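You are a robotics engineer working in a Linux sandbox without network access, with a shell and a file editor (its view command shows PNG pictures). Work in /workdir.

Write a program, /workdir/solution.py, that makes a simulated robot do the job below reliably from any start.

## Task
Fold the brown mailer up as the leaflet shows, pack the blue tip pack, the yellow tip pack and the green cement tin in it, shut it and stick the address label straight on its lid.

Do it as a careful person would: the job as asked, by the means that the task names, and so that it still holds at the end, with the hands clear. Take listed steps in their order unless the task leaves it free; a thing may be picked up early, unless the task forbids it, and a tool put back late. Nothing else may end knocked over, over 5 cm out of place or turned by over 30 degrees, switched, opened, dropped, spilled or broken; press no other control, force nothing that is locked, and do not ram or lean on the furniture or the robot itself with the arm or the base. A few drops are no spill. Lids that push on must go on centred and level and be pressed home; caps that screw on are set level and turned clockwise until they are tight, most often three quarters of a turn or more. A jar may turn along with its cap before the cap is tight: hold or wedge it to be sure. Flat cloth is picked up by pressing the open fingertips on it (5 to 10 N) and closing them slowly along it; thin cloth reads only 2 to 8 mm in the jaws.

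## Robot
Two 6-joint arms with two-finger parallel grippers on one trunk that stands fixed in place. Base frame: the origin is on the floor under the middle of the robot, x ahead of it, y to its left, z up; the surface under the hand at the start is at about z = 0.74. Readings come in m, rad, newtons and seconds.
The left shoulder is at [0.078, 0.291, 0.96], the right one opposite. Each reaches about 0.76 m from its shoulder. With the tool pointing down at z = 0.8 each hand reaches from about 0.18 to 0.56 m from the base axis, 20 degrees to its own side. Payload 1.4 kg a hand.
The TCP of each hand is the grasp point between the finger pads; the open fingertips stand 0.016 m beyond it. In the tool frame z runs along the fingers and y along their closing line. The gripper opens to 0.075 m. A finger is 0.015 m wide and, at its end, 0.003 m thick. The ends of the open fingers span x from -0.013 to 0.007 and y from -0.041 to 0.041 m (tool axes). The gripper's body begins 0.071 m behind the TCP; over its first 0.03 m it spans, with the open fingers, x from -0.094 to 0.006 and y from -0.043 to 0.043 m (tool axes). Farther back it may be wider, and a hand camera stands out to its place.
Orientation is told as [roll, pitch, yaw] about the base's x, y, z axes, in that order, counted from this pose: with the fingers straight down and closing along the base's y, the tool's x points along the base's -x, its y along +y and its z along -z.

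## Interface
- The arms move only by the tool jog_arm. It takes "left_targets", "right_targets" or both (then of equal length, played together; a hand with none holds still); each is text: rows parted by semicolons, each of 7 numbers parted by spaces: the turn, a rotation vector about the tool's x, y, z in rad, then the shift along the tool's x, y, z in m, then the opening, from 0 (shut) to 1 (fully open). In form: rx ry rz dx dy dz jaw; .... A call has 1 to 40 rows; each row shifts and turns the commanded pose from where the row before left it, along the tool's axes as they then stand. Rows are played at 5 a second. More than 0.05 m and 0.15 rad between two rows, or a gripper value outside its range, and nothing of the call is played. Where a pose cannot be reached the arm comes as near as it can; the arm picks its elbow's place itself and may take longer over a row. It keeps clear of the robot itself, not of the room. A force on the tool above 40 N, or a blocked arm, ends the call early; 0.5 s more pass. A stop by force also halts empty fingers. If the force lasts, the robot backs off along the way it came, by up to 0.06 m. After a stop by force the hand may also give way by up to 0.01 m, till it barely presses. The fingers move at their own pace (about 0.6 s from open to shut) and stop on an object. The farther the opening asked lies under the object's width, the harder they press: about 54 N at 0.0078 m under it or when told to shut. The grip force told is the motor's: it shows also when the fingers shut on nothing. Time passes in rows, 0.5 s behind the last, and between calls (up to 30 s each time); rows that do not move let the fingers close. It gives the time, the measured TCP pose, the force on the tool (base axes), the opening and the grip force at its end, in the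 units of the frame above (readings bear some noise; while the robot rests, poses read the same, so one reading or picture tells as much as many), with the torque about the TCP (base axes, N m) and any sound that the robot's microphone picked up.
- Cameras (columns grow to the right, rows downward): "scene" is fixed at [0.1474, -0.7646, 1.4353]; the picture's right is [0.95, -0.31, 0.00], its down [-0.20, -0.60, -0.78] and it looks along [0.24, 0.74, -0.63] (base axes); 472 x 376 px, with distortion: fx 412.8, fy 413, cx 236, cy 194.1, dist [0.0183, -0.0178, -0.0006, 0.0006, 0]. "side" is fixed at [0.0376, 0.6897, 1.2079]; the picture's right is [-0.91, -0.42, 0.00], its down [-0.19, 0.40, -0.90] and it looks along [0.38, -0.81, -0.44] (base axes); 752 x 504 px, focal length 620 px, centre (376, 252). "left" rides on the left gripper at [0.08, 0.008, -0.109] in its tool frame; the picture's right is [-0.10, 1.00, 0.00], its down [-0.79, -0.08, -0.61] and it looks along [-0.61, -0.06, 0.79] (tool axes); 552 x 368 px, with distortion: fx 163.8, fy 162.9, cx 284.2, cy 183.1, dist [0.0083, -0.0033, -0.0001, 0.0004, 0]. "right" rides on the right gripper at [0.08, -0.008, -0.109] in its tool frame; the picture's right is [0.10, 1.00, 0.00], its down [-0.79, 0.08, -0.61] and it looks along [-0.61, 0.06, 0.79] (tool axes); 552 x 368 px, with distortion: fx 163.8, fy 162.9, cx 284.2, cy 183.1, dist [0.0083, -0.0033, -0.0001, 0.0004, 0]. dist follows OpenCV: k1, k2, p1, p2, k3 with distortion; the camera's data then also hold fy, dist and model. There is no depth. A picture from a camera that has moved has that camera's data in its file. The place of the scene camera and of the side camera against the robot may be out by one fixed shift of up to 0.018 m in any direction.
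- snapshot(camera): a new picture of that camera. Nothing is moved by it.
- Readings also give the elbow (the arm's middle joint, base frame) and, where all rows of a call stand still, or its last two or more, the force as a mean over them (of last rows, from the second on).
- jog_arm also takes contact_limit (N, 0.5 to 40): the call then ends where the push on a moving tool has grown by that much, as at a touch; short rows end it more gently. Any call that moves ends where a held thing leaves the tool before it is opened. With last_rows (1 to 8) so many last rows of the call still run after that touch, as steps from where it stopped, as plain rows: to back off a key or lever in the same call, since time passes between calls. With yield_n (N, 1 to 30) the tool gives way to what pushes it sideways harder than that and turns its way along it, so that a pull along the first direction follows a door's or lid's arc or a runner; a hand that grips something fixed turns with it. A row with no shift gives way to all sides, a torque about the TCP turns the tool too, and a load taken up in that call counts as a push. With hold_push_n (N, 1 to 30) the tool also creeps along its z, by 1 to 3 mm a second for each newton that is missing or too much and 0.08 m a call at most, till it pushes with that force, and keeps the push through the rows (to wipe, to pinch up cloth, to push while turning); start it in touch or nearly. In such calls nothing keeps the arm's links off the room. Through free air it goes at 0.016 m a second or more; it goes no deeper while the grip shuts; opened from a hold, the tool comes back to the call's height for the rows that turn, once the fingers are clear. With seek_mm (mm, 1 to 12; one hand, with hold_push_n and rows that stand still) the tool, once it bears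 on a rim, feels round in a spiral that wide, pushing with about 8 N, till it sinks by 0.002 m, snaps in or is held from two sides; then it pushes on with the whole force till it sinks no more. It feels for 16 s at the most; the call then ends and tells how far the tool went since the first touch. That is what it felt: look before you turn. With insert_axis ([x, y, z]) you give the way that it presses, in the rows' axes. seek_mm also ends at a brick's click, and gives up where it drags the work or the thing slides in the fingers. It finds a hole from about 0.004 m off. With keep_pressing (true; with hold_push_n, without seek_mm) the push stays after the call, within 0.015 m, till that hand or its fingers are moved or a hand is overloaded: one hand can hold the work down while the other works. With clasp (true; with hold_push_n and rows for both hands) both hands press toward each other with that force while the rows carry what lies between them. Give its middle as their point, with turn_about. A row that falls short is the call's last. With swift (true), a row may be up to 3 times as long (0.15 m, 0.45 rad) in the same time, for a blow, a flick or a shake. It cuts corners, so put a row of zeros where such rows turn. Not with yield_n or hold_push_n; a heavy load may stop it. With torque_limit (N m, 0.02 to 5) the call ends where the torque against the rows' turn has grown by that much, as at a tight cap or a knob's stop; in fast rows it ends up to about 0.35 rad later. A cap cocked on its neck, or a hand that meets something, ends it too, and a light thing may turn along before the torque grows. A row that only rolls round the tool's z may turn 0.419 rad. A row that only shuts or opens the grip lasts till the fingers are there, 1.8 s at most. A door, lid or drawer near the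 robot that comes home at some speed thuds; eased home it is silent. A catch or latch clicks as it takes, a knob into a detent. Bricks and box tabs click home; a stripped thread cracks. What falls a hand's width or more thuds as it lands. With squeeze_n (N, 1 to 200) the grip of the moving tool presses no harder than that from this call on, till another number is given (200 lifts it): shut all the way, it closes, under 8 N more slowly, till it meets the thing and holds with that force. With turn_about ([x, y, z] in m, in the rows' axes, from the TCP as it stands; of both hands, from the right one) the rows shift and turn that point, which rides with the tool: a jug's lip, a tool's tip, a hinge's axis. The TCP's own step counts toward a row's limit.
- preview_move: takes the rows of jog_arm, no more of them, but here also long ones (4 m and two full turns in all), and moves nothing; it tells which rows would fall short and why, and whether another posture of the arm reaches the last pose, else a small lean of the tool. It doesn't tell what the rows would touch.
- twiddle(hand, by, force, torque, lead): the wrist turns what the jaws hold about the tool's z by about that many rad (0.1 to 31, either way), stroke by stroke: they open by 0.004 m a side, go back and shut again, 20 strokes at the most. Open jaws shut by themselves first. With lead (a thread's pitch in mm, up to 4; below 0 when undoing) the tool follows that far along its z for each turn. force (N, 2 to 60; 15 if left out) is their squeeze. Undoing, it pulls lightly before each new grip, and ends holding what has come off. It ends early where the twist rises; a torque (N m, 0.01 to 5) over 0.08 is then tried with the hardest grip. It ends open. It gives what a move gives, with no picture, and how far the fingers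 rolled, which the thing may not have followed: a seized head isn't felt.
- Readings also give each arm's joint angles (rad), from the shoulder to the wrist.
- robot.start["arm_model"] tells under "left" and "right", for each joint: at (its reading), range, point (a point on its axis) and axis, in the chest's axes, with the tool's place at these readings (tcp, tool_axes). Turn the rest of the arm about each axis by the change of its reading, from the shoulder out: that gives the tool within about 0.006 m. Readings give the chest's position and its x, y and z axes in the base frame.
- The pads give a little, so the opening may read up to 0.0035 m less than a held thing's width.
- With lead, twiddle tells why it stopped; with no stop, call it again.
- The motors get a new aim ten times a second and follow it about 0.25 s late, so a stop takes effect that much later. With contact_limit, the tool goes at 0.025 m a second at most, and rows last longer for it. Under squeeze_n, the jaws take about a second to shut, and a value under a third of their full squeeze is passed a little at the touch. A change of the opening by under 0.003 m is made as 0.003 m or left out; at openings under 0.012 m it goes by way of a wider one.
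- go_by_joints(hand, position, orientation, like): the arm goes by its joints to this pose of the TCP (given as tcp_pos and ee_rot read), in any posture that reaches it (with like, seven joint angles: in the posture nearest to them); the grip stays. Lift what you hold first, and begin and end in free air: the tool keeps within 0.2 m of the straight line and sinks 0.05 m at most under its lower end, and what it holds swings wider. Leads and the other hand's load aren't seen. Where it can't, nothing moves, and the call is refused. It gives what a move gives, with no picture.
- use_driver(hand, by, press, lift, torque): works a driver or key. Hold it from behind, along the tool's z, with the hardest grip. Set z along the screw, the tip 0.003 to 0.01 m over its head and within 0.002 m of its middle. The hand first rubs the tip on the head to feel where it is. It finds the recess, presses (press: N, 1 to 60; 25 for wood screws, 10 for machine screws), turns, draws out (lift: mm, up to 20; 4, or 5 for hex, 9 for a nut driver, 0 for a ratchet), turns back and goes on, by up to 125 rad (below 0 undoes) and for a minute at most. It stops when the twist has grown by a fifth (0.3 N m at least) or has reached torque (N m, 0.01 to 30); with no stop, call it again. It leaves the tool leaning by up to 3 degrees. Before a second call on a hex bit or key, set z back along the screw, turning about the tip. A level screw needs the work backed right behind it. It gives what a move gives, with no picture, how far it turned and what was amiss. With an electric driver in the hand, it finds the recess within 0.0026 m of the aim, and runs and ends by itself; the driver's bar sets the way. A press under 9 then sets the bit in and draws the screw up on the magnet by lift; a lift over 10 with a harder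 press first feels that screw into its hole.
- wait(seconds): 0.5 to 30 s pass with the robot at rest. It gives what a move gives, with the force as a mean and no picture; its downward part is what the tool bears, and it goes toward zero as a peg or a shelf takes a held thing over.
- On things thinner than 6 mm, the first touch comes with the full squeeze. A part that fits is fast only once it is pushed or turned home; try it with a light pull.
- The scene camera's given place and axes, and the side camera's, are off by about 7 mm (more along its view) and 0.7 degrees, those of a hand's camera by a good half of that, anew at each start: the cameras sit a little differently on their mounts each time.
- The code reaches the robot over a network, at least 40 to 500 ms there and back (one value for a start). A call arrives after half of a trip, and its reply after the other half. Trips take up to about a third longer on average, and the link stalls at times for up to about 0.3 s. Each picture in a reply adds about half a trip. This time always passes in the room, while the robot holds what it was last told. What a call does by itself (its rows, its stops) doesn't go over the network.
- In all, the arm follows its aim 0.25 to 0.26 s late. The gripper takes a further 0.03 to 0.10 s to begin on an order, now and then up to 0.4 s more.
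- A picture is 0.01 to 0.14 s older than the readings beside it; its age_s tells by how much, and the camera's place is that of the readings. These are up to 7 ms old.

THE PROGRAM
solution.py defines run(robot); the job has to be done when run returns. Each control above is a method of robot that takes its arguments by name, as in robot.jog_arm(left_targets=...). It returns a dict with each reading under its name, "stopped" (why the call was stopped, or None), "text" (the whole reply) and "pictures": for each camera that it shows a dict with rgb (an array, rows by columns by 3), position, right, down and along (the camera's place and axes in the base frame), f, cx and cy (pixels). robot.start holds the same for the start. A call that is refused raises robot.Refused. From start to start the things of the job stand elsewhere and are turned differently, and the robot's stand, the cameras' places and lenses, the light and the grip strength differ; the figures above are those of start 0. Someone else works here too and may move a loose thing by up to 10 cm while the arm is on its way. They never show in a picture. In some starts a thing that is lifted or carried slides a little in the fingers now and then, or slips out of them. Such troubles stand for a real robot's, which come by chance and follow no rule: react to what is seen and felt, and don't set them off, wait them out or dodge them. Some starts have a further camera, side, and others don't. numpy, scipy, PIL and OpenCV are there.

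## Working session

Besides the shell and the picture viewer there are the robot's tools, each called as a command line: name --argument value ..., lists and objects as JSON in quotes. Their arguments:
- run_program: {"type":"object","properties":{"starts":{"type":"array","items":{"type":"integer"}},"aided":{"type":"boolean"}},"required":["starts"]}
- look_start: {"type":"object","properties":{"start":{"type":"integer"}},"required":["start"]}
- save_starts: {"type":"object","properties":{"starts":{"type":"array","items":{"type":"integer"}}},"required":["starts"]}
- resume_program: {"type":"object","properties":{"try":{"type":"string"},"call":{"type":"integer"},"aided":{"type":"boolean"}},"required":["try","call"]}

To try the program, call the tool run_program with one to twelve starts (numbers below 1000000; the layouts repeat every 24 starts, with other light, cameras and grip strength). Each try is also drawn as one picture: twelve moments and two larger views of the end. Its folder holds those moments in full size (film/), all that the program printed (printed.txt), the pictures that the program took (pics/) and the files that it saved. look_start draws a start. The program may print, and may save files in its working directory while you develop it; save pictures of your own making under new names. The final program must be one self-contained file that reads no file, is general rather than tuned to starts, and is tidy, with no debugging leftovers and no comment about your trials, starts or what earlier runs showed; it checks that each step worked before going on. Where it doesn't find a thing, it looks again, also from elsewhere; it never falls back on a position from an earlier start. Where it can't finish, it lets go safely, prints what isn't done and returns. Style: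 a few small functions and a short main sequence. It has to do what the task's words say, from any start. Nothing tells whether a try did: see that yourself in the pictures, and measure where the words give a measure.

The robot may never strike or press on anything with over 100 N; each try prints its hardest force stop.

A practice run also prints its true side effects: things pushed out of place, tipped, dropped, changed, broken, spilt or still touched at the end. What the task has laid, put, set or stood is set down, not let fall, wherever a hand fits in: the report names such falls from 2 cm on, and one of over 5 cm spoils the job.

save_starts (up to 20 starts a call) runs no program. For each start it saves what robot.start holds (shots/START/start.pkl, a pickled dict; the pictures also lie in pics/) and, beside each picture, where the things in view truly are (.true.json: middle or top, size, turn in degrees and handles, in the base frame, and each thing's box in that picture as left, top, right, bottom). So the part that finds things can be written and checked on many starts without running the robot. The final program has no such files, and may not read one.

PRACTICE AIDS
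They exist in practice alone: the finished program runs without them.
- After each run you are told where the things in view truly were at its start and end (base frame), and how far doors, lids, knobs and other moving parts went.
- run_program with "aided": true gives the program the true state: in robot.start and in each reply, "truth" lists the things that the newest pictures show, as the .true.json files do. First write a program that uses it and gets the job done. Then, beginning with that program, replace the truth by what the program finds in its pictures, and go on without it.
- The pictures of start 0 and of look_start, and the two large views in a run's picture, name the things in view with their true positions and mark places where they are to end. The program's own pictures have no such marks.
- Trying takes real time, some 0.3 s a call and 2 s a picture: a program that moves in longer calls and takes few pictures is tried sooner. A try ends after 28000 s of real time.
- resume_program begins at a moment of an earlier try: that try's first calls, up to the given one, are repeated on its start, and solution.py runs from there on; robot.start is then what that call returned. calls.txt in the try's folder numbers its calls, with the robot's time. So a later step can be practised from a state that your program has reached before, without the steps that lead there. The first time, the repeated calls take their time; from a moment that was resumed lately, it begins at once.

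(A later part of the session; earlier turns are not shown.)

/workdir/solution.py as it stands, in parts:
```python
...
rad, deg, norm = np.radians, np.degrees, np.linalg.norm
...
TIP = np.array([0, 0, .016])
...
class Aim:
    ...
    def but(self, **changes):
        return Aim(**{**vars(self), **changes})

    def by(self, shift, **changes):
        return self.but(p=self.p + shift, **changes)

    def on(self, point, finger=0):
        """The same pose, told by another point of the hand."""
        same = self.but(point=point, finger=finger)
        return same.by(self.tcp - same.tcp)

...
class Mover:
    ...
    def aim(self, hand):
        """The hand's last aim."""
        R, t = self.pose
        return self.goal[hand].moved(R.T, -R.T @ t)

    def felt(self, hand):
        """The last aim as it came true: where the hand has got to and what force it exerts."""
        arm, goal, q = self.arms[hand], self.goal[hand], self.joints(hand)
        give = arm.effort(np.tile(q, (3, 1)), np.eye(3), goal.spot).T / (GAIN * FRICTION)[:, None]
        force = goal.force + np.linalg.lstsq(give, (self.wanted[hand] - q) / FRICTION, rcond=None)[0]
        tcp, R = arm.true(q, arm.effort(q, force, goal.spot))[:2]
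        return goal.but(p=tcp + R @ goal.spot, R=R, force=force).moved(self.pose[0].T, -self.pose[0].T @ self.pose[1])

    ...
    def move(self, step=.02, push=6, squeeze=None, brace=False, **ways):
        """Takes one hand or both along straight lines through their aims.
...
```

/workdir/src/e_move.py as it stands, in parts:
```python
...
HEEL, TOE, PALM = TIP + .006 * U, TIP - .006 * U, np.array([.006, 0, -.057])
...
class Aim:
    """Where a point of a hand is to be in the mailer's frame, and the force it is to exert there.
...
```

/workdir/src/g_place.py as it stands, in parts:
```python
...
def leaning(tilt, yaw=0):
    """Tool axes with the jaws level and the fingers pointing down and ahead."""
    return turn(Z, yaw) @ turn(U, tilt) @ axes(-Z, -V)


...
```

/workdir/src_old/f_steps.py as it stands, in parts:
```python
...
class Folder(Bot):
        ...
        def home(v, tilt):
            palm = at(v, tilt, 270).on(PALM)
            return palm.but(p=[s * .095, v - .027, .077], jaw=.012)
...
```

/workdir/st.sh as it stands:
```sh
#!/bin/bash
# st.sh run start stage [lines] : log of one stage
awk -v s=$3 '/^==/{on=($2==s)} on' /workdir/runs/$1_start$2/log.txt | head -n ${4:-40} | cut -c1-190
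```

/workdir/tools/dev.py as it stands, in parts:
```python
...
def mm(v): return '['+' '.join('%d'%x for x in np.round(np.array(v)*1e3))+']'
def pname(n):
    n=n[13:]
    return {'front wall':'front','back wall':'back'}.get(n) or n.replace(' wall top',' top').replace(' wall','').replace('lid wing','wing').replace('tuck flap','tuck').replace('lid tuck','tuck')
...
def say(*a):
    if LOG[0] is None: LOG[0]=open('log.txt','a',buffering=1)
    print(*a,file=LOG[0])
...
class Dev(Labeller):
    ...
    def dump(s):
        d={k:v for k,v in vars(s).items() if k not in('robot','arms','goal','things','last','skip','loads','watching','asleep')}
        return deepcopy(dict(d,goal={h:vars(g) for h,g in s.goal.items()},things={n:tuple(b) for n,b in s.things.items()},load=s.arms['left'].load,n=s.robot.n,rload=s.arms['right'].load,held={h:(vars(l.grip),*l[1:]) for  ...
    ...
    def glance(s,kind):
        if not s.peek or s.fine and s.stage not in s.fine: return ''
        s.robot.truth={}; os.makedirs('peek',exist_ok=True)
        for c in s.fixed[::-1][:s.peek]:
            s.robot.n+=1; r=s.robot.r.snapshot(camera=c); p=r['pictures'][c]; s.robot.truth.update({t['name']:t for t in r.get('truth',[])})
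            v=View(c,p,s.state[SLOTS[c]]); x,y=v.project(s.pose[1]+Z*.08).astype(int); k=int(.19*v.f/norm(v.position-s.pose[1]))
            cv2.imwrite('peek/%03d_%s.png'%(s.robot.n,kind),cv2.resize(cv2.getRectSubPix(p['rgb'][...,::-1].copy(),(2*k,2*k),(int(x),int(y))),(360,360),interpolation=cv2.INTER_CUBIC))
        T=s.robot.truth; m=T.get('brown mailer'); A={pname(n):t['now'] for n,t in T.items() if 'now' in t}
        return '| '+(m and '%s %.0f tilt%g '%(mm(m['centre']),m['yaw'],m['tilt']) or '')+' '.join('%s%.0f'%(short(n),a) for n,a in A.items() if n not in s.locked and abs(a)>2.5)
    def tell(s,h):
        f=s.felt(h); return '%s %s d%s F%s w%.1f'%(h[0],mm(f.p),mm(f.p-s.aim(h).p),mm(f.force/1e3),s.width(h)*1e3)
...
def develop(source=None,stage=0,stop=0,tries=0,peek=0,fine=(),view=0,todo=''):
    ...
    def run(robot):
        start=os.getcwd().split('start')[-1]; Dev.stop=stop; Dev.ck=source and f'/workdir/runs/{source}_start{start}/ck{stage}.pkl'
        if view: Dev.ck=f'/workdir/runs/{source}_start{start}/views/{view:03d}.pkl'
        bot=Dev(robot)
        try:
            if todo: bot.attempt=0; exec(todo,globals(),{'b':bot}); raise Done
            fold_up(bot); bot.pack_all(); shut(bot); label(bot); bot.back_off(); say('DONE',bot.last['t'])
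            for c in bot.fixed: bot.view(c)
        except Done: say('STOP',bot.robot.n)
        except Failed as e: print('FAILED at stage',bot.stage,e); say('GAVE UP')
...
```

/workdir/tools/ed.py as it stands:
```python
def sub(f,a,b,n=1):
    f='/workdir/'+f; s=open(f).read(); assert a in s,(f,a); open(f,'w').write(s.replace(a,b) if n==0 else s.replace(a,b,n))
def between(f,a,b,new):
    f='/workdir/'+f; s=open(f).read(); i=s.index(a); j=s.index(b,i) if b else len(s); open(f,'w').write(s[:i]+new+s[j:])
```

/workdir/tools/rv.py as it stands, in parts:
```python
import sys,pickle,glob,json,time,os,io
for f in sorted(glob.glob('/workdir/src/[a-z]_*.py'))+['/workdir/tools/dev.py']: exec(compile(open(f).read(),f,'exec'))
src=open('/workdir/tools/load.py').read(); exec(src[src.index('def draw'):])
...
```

resume_program --try "101_start31" --call 307 --aided true

```text
start 31: the program ran to its end; ended at 617 s after 117 calls; force stops 1, the hardest at 40 N; side effects: parcel right side is still touched; parcel right inner is still touched; parcel front is still touched; picture: runs/103_start31/film.png
truly, at the start (base frame, m): brown mailer middle [0.448, -0.046, 0.741], turned -83.0 degrees; blue tip pack middle [0.739, 0.276, 0.749], turned 151.0 degrees; brown mailer inside top [0.452, -0.046, 0.743], turned -83.0 degrees; yellow tip pack middle [0.545, 0.288, 0.749], turned -36.0 degrees; green cement tin middle [0.619, 0.181, 0.748], turned 79.0 degrees; address label middle [0.617, -0.38, 0.815], turned -65.0 degrees; brown mailer right front ear middle [0.373, -0.177, 0.741], turned to -0.0 degrees (shut 90.0, open 0.0); brown mailer front wall middle [0.356, -0.058, 0.741], turned to -0.0 degrees (shut 90.0, open 0.0); brown mailer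 right outer wall middle [0.466, -0.18, 0.741], turned to -0.0 degrees (shut 90.0, open 0.0); brown mailer right wall top middle [0.471, -0.22, 0.741], turned to 0.0 degrees (shut 90.0, open 0.0); brown mailer left front ear middle [0.342, 0.061, 0.741], turned to -0.0 degrees (shut 90.0, open 0.0); brown mailer right inner wall middle [0.476, -0.259, 0.741], turned to 0.0 degrees (shut 90.0, open 0.0); brown mailer right back ear middle [0.555, -0.154, 0.741], turned to 0.0 degrees (shut 90.0, open 0.0); brown mailer left outer wall middle [0.431, 0.087, 0.741], turned to -0.0 degrees (shut 90.0, open 0.0); brown mailer back wall middle [0.54, -0.034, 0.741], turned to -0.0 degrees (shut 90.0, open 0.0); brown mailer left wall top middle [0.425, 0.127, 0.741], turned to 0.0 degrees (shut 90.0, open 0.0)
truly, at the end (base frame, m): brown mailer middle [0.392, -0.033, 0.78], turned -78.0 degrees; blue tip pack middle [0.739, 0.276, 0.749], turned 151.0 degrees; brown mailer inside top [0.397, -0.032, 0.78], turned -78.0 degrees; yellow tip pack middle [0.545, 0.288, 0.749], turned -36.0 degrees; green cement tin middle [0.619, 0.181, 0.748], turned 79.0 degrees; address label middle [0.617, -0.38, 0.815], turned -65.0 degrees; brown mailer right inner wall middle [0.427, -0.1, 0.83], turned to 104.9 degrees (shut 90.0, open 0.0); brown mailer right outer wall middle [0.428, -0.121, 0.826], turned to 89.3 degrees (shut 90.0, open 0.0); brown mailer right front ear middle [0.394, -0.122, 0.846], turned to 89.3 degrees (shut 90.0, open 0.0); brown mailer right back ear middle [0.463, -0.112, 0.81], turned to 89.3 degrees (shut 90.0, open 0.0); brown mailer front wall middle [0.351, -0.033, 0.841], turned to 78.5 degrees (shut 90.0, open 0.0); brown mailer back wall middle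 [0.464, -0.018, 0.783], turned to 78.4 degrees (shut 90.0, open 0.0); brown mailer right lid wing middle [0.541, -0.107, 0.868], turned to 0.4 degrees (shut 90.0, open 0.0); brown mailer lid middle [0.519, 0.004, 0.853], turned to -0.8 degrees (shut 90.0, open 0.0); brown mailer left front ear middle [0.352, 0.071, 0.819], turned to 70.5 degrees (shut 90.0, open 0.0); brown mailer left back ear middle [0.423, 0.08, 0.783], turned to 72.3 degrees (shut 90.0, open 0.0)
truly, parts that move: brown mailer right front ear turns from 90 (shut) to 0 (open) degrees: -0 at the start, -8.5 to 157.1 on the way, 89.3 at the end; brown mailer front wall turns from 90 (shut) to 0 (open) degrees: -0 at the start, -0 to 139.1 on the way, 78.5 at the end; brown mailer right outer wall turns from 90 (shut) to 0 (open) degrees: -0 at the start, -0 to 90.5 on the way, 89.3 at the end; brown mailer right wall top turns from 90 (shut) to 0 (open) degrees: 0 at the start, -1.3 to 70.2 on the way, 51.3 at the end; brown mailer left front ear turns from 90 (shut) to 0 (open) degrees: -0 at the start, -7.3 to 156.1 on the way, 70.5 at the end; brown mailer right inner wall turns from 90 (shut) to 0 (open) degrees: 0 at the start, 0 to 132.8 on the way, 104.9 at the end; brown mailer right back ear turns from 90 (shut) to 0 (open) degrees: 0 at the start, 0 to 172 on the way, 89.3 at the end; brown mailer left outer wall turns from 90 (shut) to 0 (open) degrees: -0 at the start, -0 to 88.2 on the way, 31.3 at the end
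Trying again, as a move was cut short: stopped in row 3 (right hand): the force on the tool passed its limit at 40 N (the readings are from after the stop); the commanded pose is now the measured one.
FAILED at stage 12 the mailer is not to be made out
```

```bash
cd /workdir; ./st.sh 103 31 12 70; ls runs/103_start31/peek; cat tools/mont.py
```

```text
== 12 close_right call 307 t 480.1
  pair 18 0 0.16 [38 132 8 89] 0.46 [237 123 137 257] [318]
  look 310 l q0.90 n125 [411 -12] -90.2 err[1 0] -0.5 
  pinch 311 l [-97 89 24] d[-1 -2 0] F[0 0 0] w2.2 | [413 -8 742] -90 tilt0 lbe88 lo37 li21 lfe81 FR71 rbe90
  swung 313 l [-101 17 40] d[0 -2 -1] F[0 1 -6] w2.2 | [413 -8 741] -90 tilt0 lbe74 lo37 li21 lfe81 BA44 FR71 rbe90
  pair 17 0 0.58 [42 101 8 160] 0.83 [38 133 -6 137] [103]
  astray 315 r [100 60 95] d[3 0 -1] F[0 -1 1] w30.2 | [413 -8 741] -90 tilt0 lbe74 lo37 rbe90 li21 lfe81 ri22
  anchor 317 right [0 0 0] 0.9
  look 319 r q0.99 n87 [411 -10] -89.7 err[0 2] -0.0 BA44 lbe77(74)
  pinch 320 r [96 63 40] d[0 -2 -2] F[0 0 1] w2.2 | [413 -8 742] -90 tilt0 rbe88 lbe74 lo37 ro37 li21 lfe81 BA44
  swung 323 r [98 18 35] d[0 -2 -2] F[0 0 -5] w2.2 | [413 -8 741] -90 tilt0 rbe82 ro37 rfe82 lbe81 li21 lo37 ri22
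  look 326 ls q0.83 n235 [409 -11] -90.6 err[-1 1] -0.9 BA86 lbe77(81)
  pair 1 0 0.84 [89 162 6 173] 0.74 [34 82 -10 235] [42]
  look 328 l q0.97 n193 [410 -12] -90.3 err[-1 0] -0.6 
  on 329 l [-101 -35 73] d[1 1 0] F[0 0 -5] w45.0 | [413 -8 741] -90 tilt0 rbe82 ro37 lfe82 rfe82 lbe81 lo37 li21
  both 331 l [-102 24 72] d[-1 3 3] F[0 0 -13] w45.4 | [413 -8 741] -90 tilt0 rbe82 ro35 lbe81 rfe82 lfe83 lo36 li21
  look 336 rsS q0.80 n298 [410 -11] -90.2 err[0 1] -0.5 FR85 lbe77(81) lo35(35) ro34
  pair 5 0 0.61 [41 70 3 156] 0.83 [87 181 -3 174] [40]
  look 338 r q0.79 n110 [412 -11] -90.1 err[2 1] -0.4 lbe77(81)
  steady 339 l [-100 22 72] d[-1 3 3] F[0 0 -13] w45.0 | [413 -8 742] -90 tilt0 ri23 lbe81 lfe83 lo35 li21 ro35
   step 74 r [169 -10 115] d[0 -3 -1] F[0 0 0] w13.0 l [-100 22 72] d[-1 3 3] F[0 0 -13] w45.0 | [413 -8 742] -90 tilt0 ri26 lbe81 lfe83 lo35 rt3 li21 ro47
   step 89 r [137 -8 126] d[0 -1 0] F[0 0 1] w36.4 l [-101 22 72] d[-1 3 3] F[0 0 -13] w45.0 | [413 -8 742] -90 tilt0 ri32 lbe81 lfe83 lo35 rt5 li21 ro60
   step 104 r [105 -7 131] d[1 0 2] F[-1 0 -1] w59.0 l [-101 22 72] d[-1 3 3] F[0 0 -13] w45.0 | [413 -8 742] -90 tilt0 ri36 lbe81 rt6 lfe83 lo35 li21 ro71
   step 119 r [77 -7 126] d[-1 0 1] F[0 0 0] w74.9 l [-101 22 72] d[-1 3 3] F[0 0 -13] w45.0 | [413 -8 742] -90 tilt0 ri42 rt9 lbe81 lfe83 lo35 li21 ro80
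   step 135 r [64 -6 120] d[-2 1 1] F[0 0 0] w74.9 l [-100 22 72] d[-1 3 3] F[0 0 -13] w45.0 | [413 -8 742] -90 tilt0 ri45 rt9 lbe81 lfe83 lo35 ro86 li21
   step 150 r [54 -4 114] d[-3 3 5] F[0 0 0] w74.9 l [-101 22 72] d[-1 3 3] F[0 0 -13] w45.0 | [413 -8 741] -90 tilt0 ri47 rt10 lbe81 lfe83 lo35 ro90 rfe90
   step 165 r [47 -4 102] d[-3 3 5] F[-1 1 -2] w74.9 l [-101 22 72] d[-1 3 3] F[0 0 -13] w45.0 | [413 -8 741] -90 tilt0 rt13 ri58 lbe81 lfe83 ro90 rfe90 lo35 rbe90
   step 180 r [46 -4 85] d[-1 3 2] F[0 0 -2] w71.3 l [-101 22 72] d[-1 3 3] F[0 0 -13] w45.0 | [413 -8 741] -90 tilt0 rt15 ri75 ro90 lbe81 rfe90 lfe83 rbe90 lo35
   step 194 r [52 -6 67] d[4 1 -3] F[0 0 -2] w60.1 l [-101 22 72] d[-1 3 3] F[0 0 -13] w45.0 | [413 -8 741] -90 tilt0 ri99 rt15 rfe89 ro82 lbe81 rbe90 lfe83 lo35
   step 208 r [53 -7 59] d[2 0 0] F[0 1 -3] w53.6 l [-101 22 72] d[-1 3 3] F[0 0 -13] w45.0 | [413 -8 741] -90 tilt0 ri110 rt13 rfe88 ro82 lbe81 rbe90 lfe83 lo35
  NOTE 361 stopped in row 2 (right hand): the held thing left the tool; the commanded pose is now the measured one
  anchor 363 right [1 0 0] 1.2
   step 222 r [58 -3 49] d[1 4 0] F[1 0 -2] w46.1 l [-100 22 72] d[0 3 2] F[0 0 -13] w45.0 | [413 -8 741] -90 tilt0 ri122 rt11 ro88 rfe89 lbe79 rbe89 lfe81 lo31
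   step 236 r [66 -5 40] d[1 2 0] F[1 0 -1] w37.1 l [-100 22 72] d[0 3 2] F[0 0 -13] w44.6 | [413 -8 741] -90 tilt0 ri133 ro90 rfe90 rt13 lbe79 rbe90 lfe80 lo31
   step 250 r [74 -5 38] d[0 2 4] F[1 1 -4] w26.6 l [-100 22 72] d[0 3 2] F[0 0 -13] w45.0 | [413 -8 741] -89 tilt0 ri129 ro90 rfe90 rt26 lbe79 rbe90 lfe80 lo31
  follow 250 r [74 -5 38] d[0 2 4] F[1 1 -4] w26.6 | [413 -8 741] -89 tilt0 ri129 ro90 rfe90 rt26 lbe79 rbe90 lfe80 lo31
  pinch 371 r [94 -5 38] d[7 2 5] F[-1 1 -3] w8.3 | [413 -8 742] -89 tilt0 ri124 ro90 rfe90 rt55 rbe90 lbe79 lfe80 lo31
  press 374 r [96 -42 69] d[2 -8 -8] F[1 0 -32] w8.6 | [416 -9 741] -88 tilt0 ro90 ri120 rfe90 rbe90 rt59 lbe78 lfe78 lo31
  press 377 r [97 -42 68] d[3 -8 -9] F[0 0 -32] w8.6 | [416 -9 741] -88 tilt0 ro90 ri118 rfe90 rbe90 rt62 lbe76 lfe77 lo31
  press 381 r [96 -42 68] d[2 -8 -9] F[0 0 -32] w9.4 | [416 -9 741] -88 tilt0 ro90 ri116 rfe90 rbe90 rt64 lbe75 lfe77 lo31
  press 385 r [96 -42 68] d[2 -8 -9] F[0 0 -32] w9.4 | [416 -9 741] -88 tilt0 ro90 ri110 rfe90 rbe90 rt70 lbe73 lfe73 lo31
  NOTE 388 right hand out of reach, approached as far as the arm can: row 2 (row 2: the arm would meet the robot's body; short by 0.005 m and 0.017 rad) // stopped in row 
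  anchor 389 left [0 0 0] 1.3
  anchor 390 right [1 0 1] 2.1
  FAILED 390 a move was cut short: stopped in row 3 (right hand): the force on the tool passed its limit at 40 N (the readings are from after the stop); the commanded pose is now the measure
  travel r 0.2 c [-6 256] [-6 225] [177 259]
  look 402 lrsS q0.08 n716 [412 -11] -90.1 err[129 212] -6.4 TILT 30 FR85(80) BA87(80) lfe82(70) rfe82(89) rbe84(89) ro90(90) rt17(56) ri43(110)
  look 410 lrsS q0.04 n674 [412 -11] -90.1 err[129 213] -6.4 TILT 30 FR85(80) BA87(80) lfe82(70) rfe82(89) rbe84(89)
  found btp 0.38 [740 269] 151 err [3 -2] -0.7
  found ytp 0.40 [545 282] 143 err [2 -2] -1.2
  found gct 0.44 [618 177] 0 err [1 0] -79.3
  pair 36 0 1.06 [58 116 -15 221] 0.44 [241 123 143 287] [314]
  travel r 0.1 q [174 257] [-4 214] [-4 242]
  look 424 rsS q0.08 n388 [412 -11] -90.1 err[23 26] -12.4 TILT 28 FR85(78) BA87(78) lfe82(70) lbe77(72) rfe82(89) rbe84(89)
  FAILED 424 the mailer is not to be made out
GAVE UP
312_pinch.png
314_swung.png
316_astray.png
321_pinch.png
324_swung.png
330_on.png
332_both.png
340_steady.png
342_step.png
344_step.png
346_step.png
348_step.png
350_step.png
352_step.png
354_step.png
356_step.png
358_step.png
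360_step.png
365_step.png
367_step.png
369_step.png
370_follow.png
372_pinch.png
375_press.png
378_press.png
382_press.png
386_press.png
import sys
from PIL import Image, ImageDraw
# usage: mont.py out cols scale file[:l,t,r,b] ...
out,cols,sc=sys.argv[1],int(sys.argv[2]),float(sys.argv[3]); ims=[]
for f in sys.argv[4:]:
    n,*c=f.split(':'); im=Image.open(n).convert('RGB')
    if c: im=im.crop([int(x) for x in c[0].split(',')])
    k=sc if sc<20 else sc/im.size[0]
    im=im.resize((int(im.size[0]*k),int(im.size[1]*k)),Image.LANCZOS); ImageDraw.Draw(im).text((3,3),n.split('/')[-1],fill='red'); ims.append(im)
w=max(i.size[0] for i in ims); h=max(i.size[1] for i in ims)
W=Image.new('RGB',(w*cols,h*((len(ims)+cols-1)//cols)))
for k,i in enumerate(ims): W.paste(i,((k%cols)*w,(k//cols)*h))
W.save(out)
```

```bash
cd /workdir; python3 tools/mont.py v/m.png 4 1 runs/103_start31/peek/{372_pinch,375_press,386_press}.png runs/103_start31/pics/$(ls runs/103_start31/pics | grep side | grep png | tail -3 | head -1):200,90,560,450; grep -h -B3 -A1 "^  press" runs/{09[2-9],10[01]}_*/log.txt | grep -v "step\|^--\|follow\|look\|FAILED\|==" | cut -c1-150 | tail -40; ls runs/103_start31/film
```

```text
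  NOTE 319 stopped in row 2 (right hand): the held thing left the tool; the commanded pose is now the measured one
  pinch 321 r [95 -8 34] d[8 -1 1] F[-1 1 -1] w8.2
  press 323 r [98 -44 68] d[3 -10 -9] F[1 0 -32] w8.6
  NOTE 325 heard: click, click
  press 325 r [98 -44 66] d[2 -10 -11] F[1 0 -31] w9.3
  pinch 347 l [-93 -12 24] d[-6 -5 -9] F[0 -1 3] w8.4
  press 349 l [-92 -47 68] d[2 -13 -9] F[-2 2 -33] w8.7
  NOTE 351 stopped in row 5 (left hand): the held thing left the tool; the commanded pose is now the measured one
  press 352 l [-91 -46 68] d[2 -12 -9] F[-2 1 -32] w8.7
  NOTE 353 heard: click, click
  pinch 325 r [94 -12 38] d[6 2 5] F[-2 1 -3] w8.3 
  press 327 r [96 -48 68] d[2 -7 -9] F[0 0 -32] w9.2 
  NOTE 329 heard: click, click
  press 329 r [96 -48 66] d[2 -7 -11] F[0 -1 -31] w9.4 
  pinch 350 l [-92 -10 37] d[-5 4 4] F[1 0 -2] w8.3 
  press 352 l [-95 -47 71] d[-3 -6 -6] F[0 1 -34] w8.7 
  NOTE 354 heard: click, click
  press 354 l [-95 -47 69] d[-3 -6 -8] F[0 0 -32] w9.4 
  pinch 421 r [95 -6 36] d[8 1 3] F[-2 1 -3] w8.3 | [403 -13 742] -89 tilt0 ri123 ro90 rfe90 rt56 rbe90 lbe79 lfe82 lo32
  press 424 r [95 -39 66] d[0 -5 -11] F[2 -2 -28] w9.6 | [408 -12 741] -86 tilt0 ro90 ri109 rfe90 rbe90 rt71 lbe82 lfe82 lo30
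  press 427 r [95 -40 65] d[0 -6 -12] F[2 -2 -28] w9.3 | [408 -12 741] -86 tilt0 ro90 ri104 rfe90 rbe90 rt76 lbe82 lfe82 lo30
  NOTE 429 heard: click, click
  NOTE 451 stopped in row 2 (left hand): the held thing left the tool; the commanded pose is now the measured one
  pinch 454 l [-95 -12 30] d[-8 -5 -3] F[1 1 -1] w8.3 
  press 456 l [-96 -45 68] d[-1 -11 -9] F[-2 1 -32] w9.0 
  NOTE 457 heard: click, click
00_0s.png
01_39s.png
02_81s.png
03_109s.png
04_164s.png
05_238s.png
06_332s.png
07_456s.png
08_576s.png
09_602s.png
10_612s.png
11_617s.png
```

View /workdir/v/m.png

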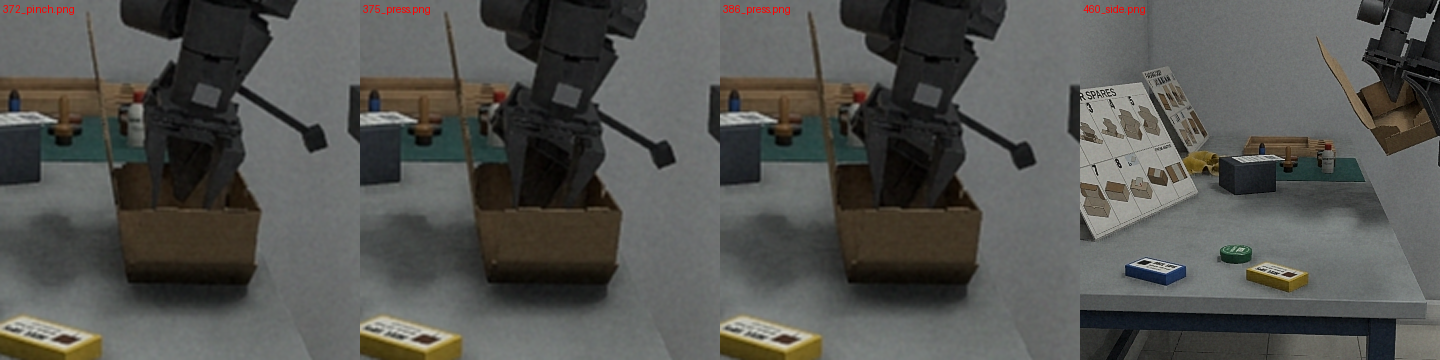

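```bash
cd /workdir
cat > /tmp/e.py <<'E'
from ed import *
f='tools/dev.py'
sub(f,"        T=s.robot.truth; m=T.get('brown mailer'); A={pname(n):t['now'] for n,t in T.items() if 'now' in t}\n        return","        if kind!='step': pickle.dump((None,None,s.dump()),open('views/%03d.pkl'%s.robot.n,'wb'))\n        T=s.robot.truth; m=T.get('brown mailer'); A={pname(n):t['now'] for n,t in T.items() if 'now' in t}\n        return")
sub(f,"s.robot.truth={}; os.makedirs('peek',exist_ok=True)","s.robot.truth={}; os.makedirs('peek',exist_ok=True); os.makedirs('views',exist_ok=True)")
sub(f,"if todo: bot.attempt=0; exec(todo,globals(),{'b':bot}); raise Done","if todo: bot.attempt=0; bot.stage=bot.skip; exec(todo,globals(),{'b':bot}); raise Done")
E
PYTHONPATH=tools python3 /tmp/e.py
cat > mk.sh <<'E'
#!/bin/bash
# mk.sh 'develop args' [extra file]  -> dev solution.py
cd /workdir; cat src/[a-z]_*.py tools/dev.py $2 > solution.py; echo "run=develop($1)" >> solution.py; python3 -m py_compile solution.py
E
cat > exp/x.py <<'E'

def show(b,hand,tag):
    f=b.felt(hand); say(' ',tag,b.tell(hand),'tip',mm(f.on(TIP).p),'tilt %.0f lean %.0f'%(deg(np.arctan2(f.R[1,2],-f.R[2,2])),deg(np.arcsin(f.R[0,2]))),np.round(b.last[hand+'_wrist_force']),b.glance('x'))
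def latch(b,hand,home):
    show(b,hand,'start')
    light=home.but(force=-10*Z)
    b.move(**{hand: [b.aim(hand).but(jaw=.012), home.by(Z * .008), home.by(Z * .003), light]}, step=.005, push=5)
    show(b,hand,'light')
    for F,jaw in (20,.03),(26,.03),(36,.03),(36,.05),(36,.02):
        b.move(**{hand:[home.but(force=-F*Z,jaw=jaw)]*3},push=5); show(b,hand,f'F{F} j{jaw}')
    b.move(**{hand:[home.but(force=-36*Z,jaw=0)]*6},push=5,squeeze=7); show(b,hand,'squeezed')
    raise Done
Dev.latch=latch
E
./mk.sh "source='103',view=338,peek=1,todo='b.fine=(99,); b.peek=0; Dev.glance0=Dev.glance; b.roll(\"right\")'" exp/x.py; sed -i "s/^    show(b,hand,'start')/    b.fine=(); b.peek=1; show(b,hand,'start')/" exp/x.py;  ./mk.sh "source='103',view=338,todo='b.roll(\"right\")'" exp/x.py
```

```text
(no output)
```

resume_program --try "103_start31" --call 338 --aided true

```text
start 31: the program ran to its end; ended at 559 s after 35 calls; force stops 0; side effects: parcel left back ear is still touched; parcel right side is still touched; parcel right inner is still touched; parcel left front ear is still touched; parcel right roll is still touched; picture: runs/104_start31/film.png
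truly, at the start (base frame, m): brown mailer middle [0.448, -0.046, 0.741], turned -83.0 degrees; blue tip pack middle [0.739, 0.276, 0.749], turned 151.0 degrees; brown mailer inside top [0.452, -0.046, 0.743], turned -83.0 degrees; yellow tip pack middle [0.545, 0.288, 0.749], turned -36.0 degrees; green cement tin middle [0.619, 0.181, 0.748], turned 79.0 degrees; address label middle [0.617, -0.38, 0.815], turned -65.0 degrees; brown mailer right front ear middle [0.373, -0.177, 0.741], turned to -0.0 degrees (shut 90.0, open 0.0); brown mailer front wall middle [0.356, -0.058, 0.741], turned to -0.0 degrees (shut 90.0, open 0.0); brown mailer right outer wall middle [0.466, -0.18, 0.741], turned to -0.0 degrees (shut 90.0, open 0.0); brown mailer right wall top middle [0.471, -0.22, 0.741], turned to 0.0 degrees (shut 90.0, open 0.0); brown mailer left front ear middle [0.342, 0.061, 0.741], turned to -0.0 degrees (shut 90.0, open 0.0); brown mailer right inner wall middle [0.476, -0.259, 0.741], turned to 0.0 degrees (shut 90.0, open 0.0); brown mailer right back ear middle [0.555, -0.154, 0.741], turned to 0.0 degrees (shut 90.0, open 0.0); brown mailer left outer wall middle [0.431, 0.087, 0.741], turned to -0.0 degrees (shut 90.0, open 0.0); brown mailer back wall middle [0.54, -0.034, 0.741], turned to -0.0 degrees (shut 90.0, open 0.0); brown mailer left wall top middle [0.425, 0.127, 0.741], turned to 0.0 degrees (shut 90.0, open 0.0)
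truly, at the end (base frame, m): brown mailer middle [0.415, -0.008, 0.741], turned -88.0 degrees; blue tip pack middle [0.739, 0.276, 0.749], turned 151.0 degrees; brown mailer inside top [0.419, -0.008, 0.743], turned -88.0 degrees; yellow tip pack middle [0.545, 0.288, 0.749], turned -36.0 degrees; green cement tin middle [0.619, 0.181, 0.748], turned 79.0 degrees; address label middle [0.617, -0.38, 0.815], turned -65.0 degrees; brown mailer right outer wall middle [0.419, -0.106, 0.778], turned to 90.5 degrees (shut 90.0, open 0.0); brown mailer right inner wall middle [0.419, -0.097, 0.781], turned to 105.1 degrees (shut 90.0, open 0.0); brown mailer right front ear middle [0.382, -0.104, 0.78], turned to 91.9 degrees (shut 90.0, open 0.0); brown mailer right back ear middle [0.456, -0.101, 0.78], turned to 91.8 degrees (shut 90.0, open 0.0); brown mailer right wall top middle [0.419, -0.103, 0.816], turned to 69.6 degrees (shut 90.0, open 0.0); brown mailer left back ear middle [0.449, 0.096, 0.78], turned to 72.5 degrees (shut 90.0, open 0.0); brown mailer left front ear middle [0.373, 0.092, 0.78], turned to 74.0 degrees (shut 90.0, open 0.0); brown mailer left outer wall middle [0.41, 0.122, 0.76], turned to 29.8 degrees (shut 90.0, open 0.0); brown mailer left wall top middle [0.409, 0.156, 0.78], turned to 1.3 degrees (shut 90.0, open 0.0); brown mailer left lid wing middle [0.486, 0.109, 0.867], turned to 0.1 degrees (shut 90.0, open 0.0)
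truly, parts that move: brown mailer right front ear turns from 90 (shut) to 0 (open) degrees: -0 at the start, -0 to 92.4 on the way, 91.9 at the end; brown mailer front wall turns from 90 (shut) to 0 (open) degrees: -0 at the start, -0 to 71.1 on the way, 71.1 at the end; brown mailer right outer wall turns from 90 (shut) to 0 (open) degrees: -0 at the start, -0 to 90.5 on the way, 90.5 at the end; brown mailer right wall top turns from 90 (shut) to 0 (open) degrees: 0 at the start, 0 to 70.9 on the way, 69.6 at the end; brown mailer left front ear turns from 90 (shut) to 0 (open) degrees: -0 at the start, -0 to 82.7 on the way, 74 at the end; brown mailer right inner wall turns from 90 (shut) to 0 (open) degrees: 0 at the start, 0 to 132.4 on the way, 105.1 at the end; brown mailer right back ear turns from 90 (shut) to 0 (open) degrees: 0 at the start, 0 to 92.3 on the way, 91.8 at the end; brown mailer left outer wall turns from 90 (shut) to 0 (open) degrees: -0 at the start, -0 to 37.3 on the way, 29.8 at the end
```

```bash
cd /workdir; cut -c1-220 runs/104_start31/log.txt
```

```text
  pair 5 0 0.61 [41 70 3 156] 0.83 [87 181 -3 174] [40]
  look 340 r q0.83 n108 [412 -11] -90.1 err[2 1] -0.4 lbe77(81)
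  steady 341 l [-101 22 72] d[-1 3 3] F[0 0 -13] w45.0 
  NOTE 352 stopped in row 2 (right hand): the held thing left the tool; the commanded pose is now the measured one
  anchor 354 right [1 1 1] 1.3
  follow 250 r [73 -5 39] d[-1 2 5] F[2 2 -4] w26.3 
  pinch 358 r [93 -5 38] d[5 2 5] F[-1 1 -3] w8.3 
  start r [93 -5 38] d[5 2 5] F[-1 1 -3] w8.3 tip [93 -5 38] tilt 33 lean 1 [4. 2. 2.] | [413 -7 742] -89 tilt0 ri124 ro90 rfe90 rt56 lbe77 rbe90 lfe78 lo30
  light r [94 -38 73] d[1 -4 -4] F[0 1 -9] w11.5 tip [94 4 13] tilt 31 lean -0 [-2. -2.  6.] | [415 -8 741] -88 tilt0 ro90 ri121 rfe90 rbe90 rt56 lbe76 lfe76 lo30
  F20 j0.03 r [88 -37 73] d[-5 -3 -4] F[2 0 -18] w29.5 tip [87 6 14] tilt 31 lean -1 [ 1.  4. 17.] | [415 -8 741] -88 tilt0 ro89 ri104 rfe89 rbe89 rt61 lbe76 lfe76 lo30
  F26 j0.03 r [89 -40 71] d[-4 -6 -6] F[2 0 -23] w29.5 tip [88 3 11] tilt 30 lean -1 [-0.  3. 23.] | [415 -8 741] -88 tilt0 ro89 ri98 rfe89 rbe89 rt66 lbe75 lfe76 lo30
  F36 j0.03 r [90 -41 67] d[-3 -7 -10] F[2 0 -31] w29.5 tip [89 0 7] tilt 30 lean -1 [ 1.  3. 28.] | [415 -8 741] -88 tilt0 ri96 ro89 rfe89 rbe89 rt68 lbe75 lfe76 lo30
  F36 j0.05 r [81 -41 68] d[-12 -7 -9] F[4 0 -30] w49.0 tip [78 1 8] tilt 30 lean -2 [ 0.  6. 26.] | [415 -8 741] -88 tilt0 ri76 ro88 rfe89 rbe89 lbe75 rt71 lfe76 lo30
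  F36 j0.02 r [92 -41 67] d[0 -7 -10] F[1 0 -32] w20.9 tip [92 0 7] tilt 30 lean -0 [ 2.  1. 28.] | [415 -8 741] -88 tilt0 ro90 ri101 rfe92 rbe92 rt70 lbe74 lfe75 lo30
  squeezed r [93 -42 68] d[0 -8 -9] F[2 1 -32] w15.1 tip [92 -1 7] tilt 29 lean -1 [ 2. -0. 29.] | [415 -8 741] -88 tilt0 ro90 ri105 rfe92 rbe92 rt70 lbe72 lfe74 lo30
STOP 373
```

```bash
cd /workdir; cat > exp/x.py <<'E'

def show(b,hand,tag):
    f=b.felt(hand); say(' ',tag,b.tell(hand),np.round(b.last[hand+'_wrist_force']),round(b.last[hand+'_finger_force']),b.glance('x'))
def latch(b,hand,home):
    b.fine=(); b.peek=1
    light=home.but(force=-10*Z,jaw=.024); firm=light.but(force=-36*Z)
    b.move(**{hand: [b.aim(hand).but(jaw=.012), home.by(Z * .008), home.by(Z * .003), light,firm,firm]}, step=.005, push=5)
    show(b,hand,'open')
    for k in range(2):
        b.move(**{hand:[firm.but(jaw=0)]*5},squeeze=22); show(b,hand,'squeezed')
        b.move(**{hand:[firm.but(jaw=0)]*4},squeeze=4); show(b,hand,'eased')
        b.move(**{hand:[firm.but(jaw=.016)]*3}); show(b,hand,'opened')
        if b.clicks: break
    raise Done
Dev.latch=latch
E
./mk.sh "source='103',view=338,todo='b.roll(\"right\")'" exp/x.py
```

```text
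(no output)
```

resume_program --try "103_start31" --call 338

```text
start 31: the program ran to its end; ended at 550 s after 23 calls; force stops 1, the hardest at 44 N; side effects: parcel right side is still touched; parcel right inner is still touched; picture: runs/105_start31/film.png
truly, at the start (base frame, m): brown mailer middle [0.448, -0.046, 0.741], turned -83.0 degrees; blue tip pack middle [0.739, 0.276, 0.749], turned 151.0 degrees; brown mailer inside top [0.452, -0.046, 0.743], turned -83.0 degrees; yellow tip pack middle [0.545, 0.288, 0.749], turned -36.0 degrees; green cement tin middle [0.619, 0.181, 0.748], turned 79.0 degrees; address label middle [0.617, -0.38, 0.815], turned -65.0 degrees; brown mailer right front ear middle [0.373, -0.177, 0.741], turned to -0.0 degrees (shut 90.0, open 0.0); brown mailer front wall middle [0.356, -0.058, 0.741], turned to -0.0 degrees (shut 90.0, open 0.0); brown mailer right outer wall middle [0.466, -0.18, 0.741], turned to -0.0 degrees (shut 90.0, open 0.0); brown mailer right wall top middle [0.471, -0.22, 0.741], turned to 0.0 degrees (shut 90.0, open 0.0); brown mailer left front ear middle [0.342, 0.061, 0.741], turned to -0.0 degrees (shut 90.0, open 0.0); brown mailer right inner wall middle [0.476, -0.259, 0.741], turned to 0.0 degrees (shut 90.0, open 0.0); brown mailer right back ear middle [0.555, -0.154, 0.741], turned to 0.0 degrees (shut 90.0, open 0.0); brown mailer left outer wall middle [0.431, 0.087, 0.741], turned to -0.0 degrees (shut 90.0, open 0.0); brown mailer back wall middle [0.54, -0.034, 0.741], turned to -0.0 degrees (shut 90.0, open 0.0); brown mailer left wall top middle [0.425, 0.127, 0.741], turned to 0.0 degrees (shut 90.0, open 0.0)
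truly, at the end (base frame, m): brown mailer middle [0.419, -0.012, 0.742], turned -85.0 degrees; blue tip pack middle [0.739, 0.276, 0.749], turned 151.0 degrees; brown mailer inside top [0.423, -0.011, 0.743], turned -85.0 degrees; yellow tip pack middle [0.545, 0.288, 0.749], turned -36.0 degrees; green cement tin middle [0.619, 0.181, 0.748], turned 79.0 degrees; address label middle [0.617, -0.38, 0.815], turned -65.0 degrees; brown mailer right outer wall middle [0.427, -0.11, 0.778], turned to 90.0 degrees (shut 90.0, open 0.0); brown mailer right inner wall middle [0.426, -0.097, 0.784], turned to 118.0 degrees (shut 90.0, open 0.0); brown mailer right front ear middle [0.389, -0.11, 0.78], turned to 89.6 degrees (shut 90.0, open 0.0); brown mailer left back ear middle [0.449, 0.092, 0.78], turned to 77.4 degrees (shut 90.0, open 0.0); brown mailer right wall top middle [0.427, -0.107, 0.817], turned to 49.2 degrees (shut 90.0, open 0.0); brown mailer right back ear middle [0.464, -0.103, 0.78], turned to 89.6 degrees (shut 90.0, open 0.0); brown mailer left front ear middle [0.372, 0.085, 0.78], turned to 76.8 degrees (shut 90.0, open 0.0); brown mailer left outer wall middle [0.408, 0.118, 0.76], turned to 31.0 degrees (shut 90.0, open 0.0); brown mailer left wall top middle [0.405, 0.152, 0.781], turned to 1.3 degrees (shut 90.0, open 0.0); brown mailer left lid wing middle [0.488, 0.109, 0.867], turned to 0.1 degrees (shut 90.0, open 0.0)
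truly, parts that move: brown mailer right front ear turns from 90 (shut) to 0 (open) degrees: -0 at the start, -0 to 90 on the way, 89.6 at the end; brown mailer front wall turns from 90 (shut) to 0 (open) degrees: -0 at the start, -0 to -0 on the way, -0 at the end; brown mailer right outer wall turns from 90 (shut) to 0 (open) degrees: -0 at the start, -0 to 90.4 on the way, 90 at the end; brown mailer right wall top turns from 90 (shut) to 0 (open) degrees: 0 at the start, 0 to 56.4 on the way, 49.2 at the end; brown mailer left front ear turns from 90 (shut) to 0 (open) degrees: -0 at the start, -0 to 82.6 on the way, 76.8 at the end; brown mailer right inner wall turns from 90 (shut) to 0 (open) degrees: 0 at the start, 0 to 134.3 on the way, 118 at the end; brown mailer right back ear turns from 90 (shut) to 0 (open) degrees: 0 at the start, 0 to 89.9 on the way, 89.6 at the end; brown mailer left outer wall turns from 90 (shut) to 0 (open) degrees: -0 at the start, -0 to 35 on the way, 31 at the end
FAILED at stage 13 a move was cut short: stopped in row 10 (right hand): the force on the tool passed its limit at 44 N (the readings are from after the stop); the commanded pose is now the measured one
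```

```bash
cd /workdir; tail -n +6 runs/105_start31/log.txt | cut -c1-200
```

```text
  follow 250 r [72 -6 39] d[-2 1 6] F[2 1 -4] w26.6 
  pinch 358 r [92 -6 38] d[5 1 4] F[-1 1 -3] w8.3 
  NOTE 359 stopped in row 10 (right hand): the force on the tool passed its limit at 44 N (the readings are from after the stop); the commanded pose is now the measured on
  anchor 360 left [0 0 0] 0.7
  anchor 361 right [0 0 0] 1.5
GAVE UP
```

```bash
cd /workdir; python3 - <<'E'
s=open('exp/x.py').read()
s=s.replace("light,firm,firm]}, step=.005, push=5)","light]}, step=.005, push=5)\n    b.move(**{hand:[firm,firm]},push=3)")
open('exp/x.py','w').write(s)
E
./mk.sh "source='103',view=338,todo='b.roll(\"right\")'" exp/x.py
```

```text
(no output)
```

resume_program --try "103_start31" --call 338 --aided true

```text
start 31: the program ran to its end; ended at 558 s after 32 calls; force stops 0; side effects: parcel left front ear is still touched; parcel left back ear is still touched; parcel right inner is still touched; parcel front is still touched; parcel flap is still touched; parcel right roll is still touched; picture: runs/106_start31/film.png
truly, at the start (base frame, m): brown mailer middle [0.448, -0.046, 0.741], turned -83.0 degrees; blue tip pack middle [0.739, 0.276, 0.749], turned 151.0 degrees; brown mailer inside top [0.452, -0.046, 0.743], turned -83.0 degrees; yellow tip pack middle [0.545, 0.288, 0.749], turned -36.0 degrees; green cement tin middle [0.619, 0.181, 0.748], turned 79.0 degrees; address label middle [0.617, -0.38, 0.815], turned -65.0 degrees; brown mailer right front ear middle [0.373, -0.177, 0.741], turned to -0.0 degrees (shut 90.0, open 0.0); brown mailer front wall middle [0.356, -0.058, 0.741], turned to -0.0 degrees (shut 90.0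, open 0.0); brown mailer right outer wall middle [0.466, -0.18, 0.741], turned to -0.0 degrees (shut 90.0, open 0.0); brown mailer right wall top middle [0.471, -0.22, 0.741], turned to 0.0 degrees (shut 90.0, open 0.0); brown mailer left front ear middle [0.342, 0.061, 0.741], turned to -0.0 degrees (shut 90.0, open 0.0); brown mailer right inner wall middle [0.476, -0.259, 0.741], turned to 0.0 degrees (shut 90.0, open 0.0); brown mailer right back ear middle [0.555, -0.154, 0.741], turned to 0.0 degrees (shut 90.0, open 0.0); brown mailer left outer wall middle [0.431, 0.087, 0.741], turned to -0.0 degrees (shut 90.0, open 0.0); brown mailer back wall middle [0.54, -0.034, 0.741], turned to -0.0 degrees (shut 90.0, open 0.0); brown mailer left wall top middle [0.425, 0.127, 0.741], turned to 0.0 degrees (shut 90.0, open 0.0)
truly, at the end (base frame, m): brown mailer middle [0.417, -0.018, 0.741], turned -86.0 degrees; blue tip pack middle [0.739, 0.276, 0.749], turned 151.0 degrees; brown mailer inside top [0.421, -0.018, 0.743], turned -86.0 degrees; yellow tip pack middle [0.545, 0.288, 0.749], turned -36.0 degrees; green cement tin middle [0.619, 0.181, 0.748], turned 79.0 degrees; address label middle [0.617, -0.38, 0.815], turned -65.0 degrees; brown mailer right front ear middle [0.389, -0.115, 0.778], turned to 89.5 degrees (shut 90.0, open 0.0); brown mailer right outer wall middle [0.423, -0.117, 0.778], turned to 89.8 degrees (shut 90.0, open 0.0); brown mailer right inner wall middle [0.423, -0.108, 0.781], turned to 106.6 degrees (shut 90.0, open 0.0); brown mailer left back ear middle [0.443, 0.082, 0.777], turned to 81.4 degrees (shut 90.0, open 0.0); brown mailer right back ear middle [0.455, -0.111, 0.777], turned to 89.5 degrees (shut 90.0, open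 0.0); brown mailer left front ear middle [0.377, 0.079, 0.778], turned to 78.8 degrees (shut 90.0, open 0.0); brown mailer left outer wall middle [0.409, 0.112, 0.758], turned to 27.1 degrees (shut 90.0, open 0.0); brown mailer left lid wing middle [0.47, 0.099, 0.869], turned to 0.1 degrees (shut 90.0, open 0.0); brown mailer left wall top middle [0.406, 0.148, 0.776], turned to 1.3 degrees (shut 90.0, open 0.0); brown mailer left inner wall middle [0.405, 0.174, 0.805], turned to 21.2 degrees (shut 90.0, open 0.0)
truly, parts that move: brown mailer right front ear turns from 90 (shut) to 0 (open) degrees: -0 at the start, -0 to 105.3 on the way, 89.5 at the end; brown mailer front wall turns from 90 (shut) to 0 (open) degrees: -0 at the start, -0 to 86.9 on the way, 86.9 at the end; brown mailer right outer wall turns from 90 (shut) to 0 (open) degrees: -0 at the start, -0 to 90.9 on the way, 89.8 at the end; brown mailer right wall top turns from 90 (shut) to 0 (open) degrees: 0 at the start, -1.8 to 72 on the way, 69.7 at the end; brown mailer left front ear turns from 90 (shut) to 0 (open) degrees: -0 at the start, -0 to 82.6 on the way, 78.8 at the end; brown mailer right inner wall turns from 90 (shut) to 0 (open) degrees: 0 at the start, 0 to 125.2 on the way, 106.6 at the end; brown mailer right back ear turns from 90 (shut) to 0 (open) degrees: 0 at the start, 0 to 111.6 on the way, 89.5 at the end; brown mailer left outer wall turns from 90 (shut) to 0 (open) degrees: -0 at the start, -0 to 35 on the way, 27.1 at the end
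```

```bash
cd /workdir; tail -n +6 runs/106_start31/log.txt | cut -c1-200
```

```text
  open r [107 -50 64] d[4 -16 -13] F[1 1 -31] w24.1 [ 0.  2. 30.] 0 | [417 -18 741] -87 tilt0 rfe90 ro90 ri102 lbe81 rbe90 rt72 lfe79 lo25
  squeezed r [105 -51 64] d[2 -17 -13] F[3 2 -31] w14.4 [-0. -1. 28.] 19 | [417 -18 741] -87 tilt0 rfe92 ro90 ri106 lbe81 rbe92 rt69 lfe79 lo25
  eased r [105 -51 64] d[2 -17 -13] F[3 2 -31] w14.4 [-0.  0. 29.] 6 | [417 -18 741] -87 tilt0 rfe90 ro90 ri106 lbe81 rbe92 rt69 lfe79 lo25
  opened r [107 -52 63] d[4 -18 -14] F[2 2 -31] w16.6 [ 1.  0. 28.] 4 | [417 -18 741] -86 tilt0 rfe90 ro90 ri107 lbe81 rbe90 rt69 lfe79 lo26
  squeezed r [106 -52 63] d[3 -18 -14] F[2 2 -31] w13.7 [-2. -2. 28.] 18 | [417 -18 741] -86 tilt0 rfe92 ro90 ri107 lbe81 rbe92 rt69 lfe79 lo27
  eased r [106 -52 63] d[3 -18 -14] F[2 2 -31] w14.0 [-1.  0. 28.] 6 | [417 -18 741] -86 tilt0 rfe90 ro90 ri107 lbe81 rbe92 rt69 lfe79 lo27
  opened r [106 -52 64] d[3 -18 -13] F[2 3 -32] w17.6 [ 0.  1. 29.] 3 | [417 -18 741] -86 tilt0 rfe90 ro90 ri107 lbe81 rbe90 rt70 lfe79 lo27
STOP 370
```

```bash
cd /workdir; head -6 runs/106_start31/log.txt | cut -c1-200; ls runs/104_start31/views | tr '\n' ' '; cat > exp/x.py <<'E'

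def show(b,hand,tag):
    f=b.felt(hand); say(' ',tag,b.tell(hand),np.round(b.last[hand+'_wrist_force']),round(b.last[hand+'_finger_force']),b.glance('x'))
def latch(b,hand='right'):
    b.fine=(); b.peek=1
    home=Aim([b.felt(hand).p[0], -.034, .077], leaning(32), .012, point=PALM)
    P=lambda F,jaw:home.but(force=-F*Z,jaw=jaw)
    b.move(**{hand: [b.aim(hand).but(jaw=.012), home.by(Z * .008), home.by(Z * .003), P(10,.018)]}, step=.005, push=5)
    b.move(**{hand:[P(21,.018)]*2},push=3); show(b,hand,'open')
    for k in range(2):
        b.move(**{hand:[P(21,0)]*6},squeeze=9); show(b,hand,'squeezed')
        b.move(**{hand:[P(21,0)]*3},squeeze=3); show(b,hand,'eased')
        b.move(**{hand:[P(36,0)]*2},push=3); show(b,hand,'pressed')
        b.move(**{hand:[P(36,.016)]*3}); show(b,hand,'opened')
        if b.clicks: break
        b.move(**{hand:[P(21,.016)]}); show(b,hand,'lighter')
    raise Done
E
./mk.sh "source='104',view=359,todo='latch(b)'" exp/x.py
```

```text
  pair 5 0 0.61 [41 70 3 156] 0.83 [87 181 -3 174] [40]
  look 340 r q0.83 n109 [412 -11] -90.0 err[1 1] -0.3 lbe77(81)
  steady 341 l [-101 22 72] d[-1 3 3] F[0 0 -13] w45.0 
  follow 250 r [96 -6 20] d[21 1 -14] F[5 0 -3] w25.9 
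  pinch 355 r [103 -13 28] d[16 -6 -5] F[-2 0 0] w8.6 
  open r [107 -50 64] d[4 -16 -13] F[1 1 -31] w24.1 [ 0.  2. 30.] 0 | [417 -18 741] -87 tilt0 rfe90 ro90 ri102 lbe81 rbe90 rt72 lfe79 lo25
340.pkl 359.pkl 361.pkl 363.pkl 365.pkl 367.pkl 369.pkl 371.pkl 373.pkl 
```

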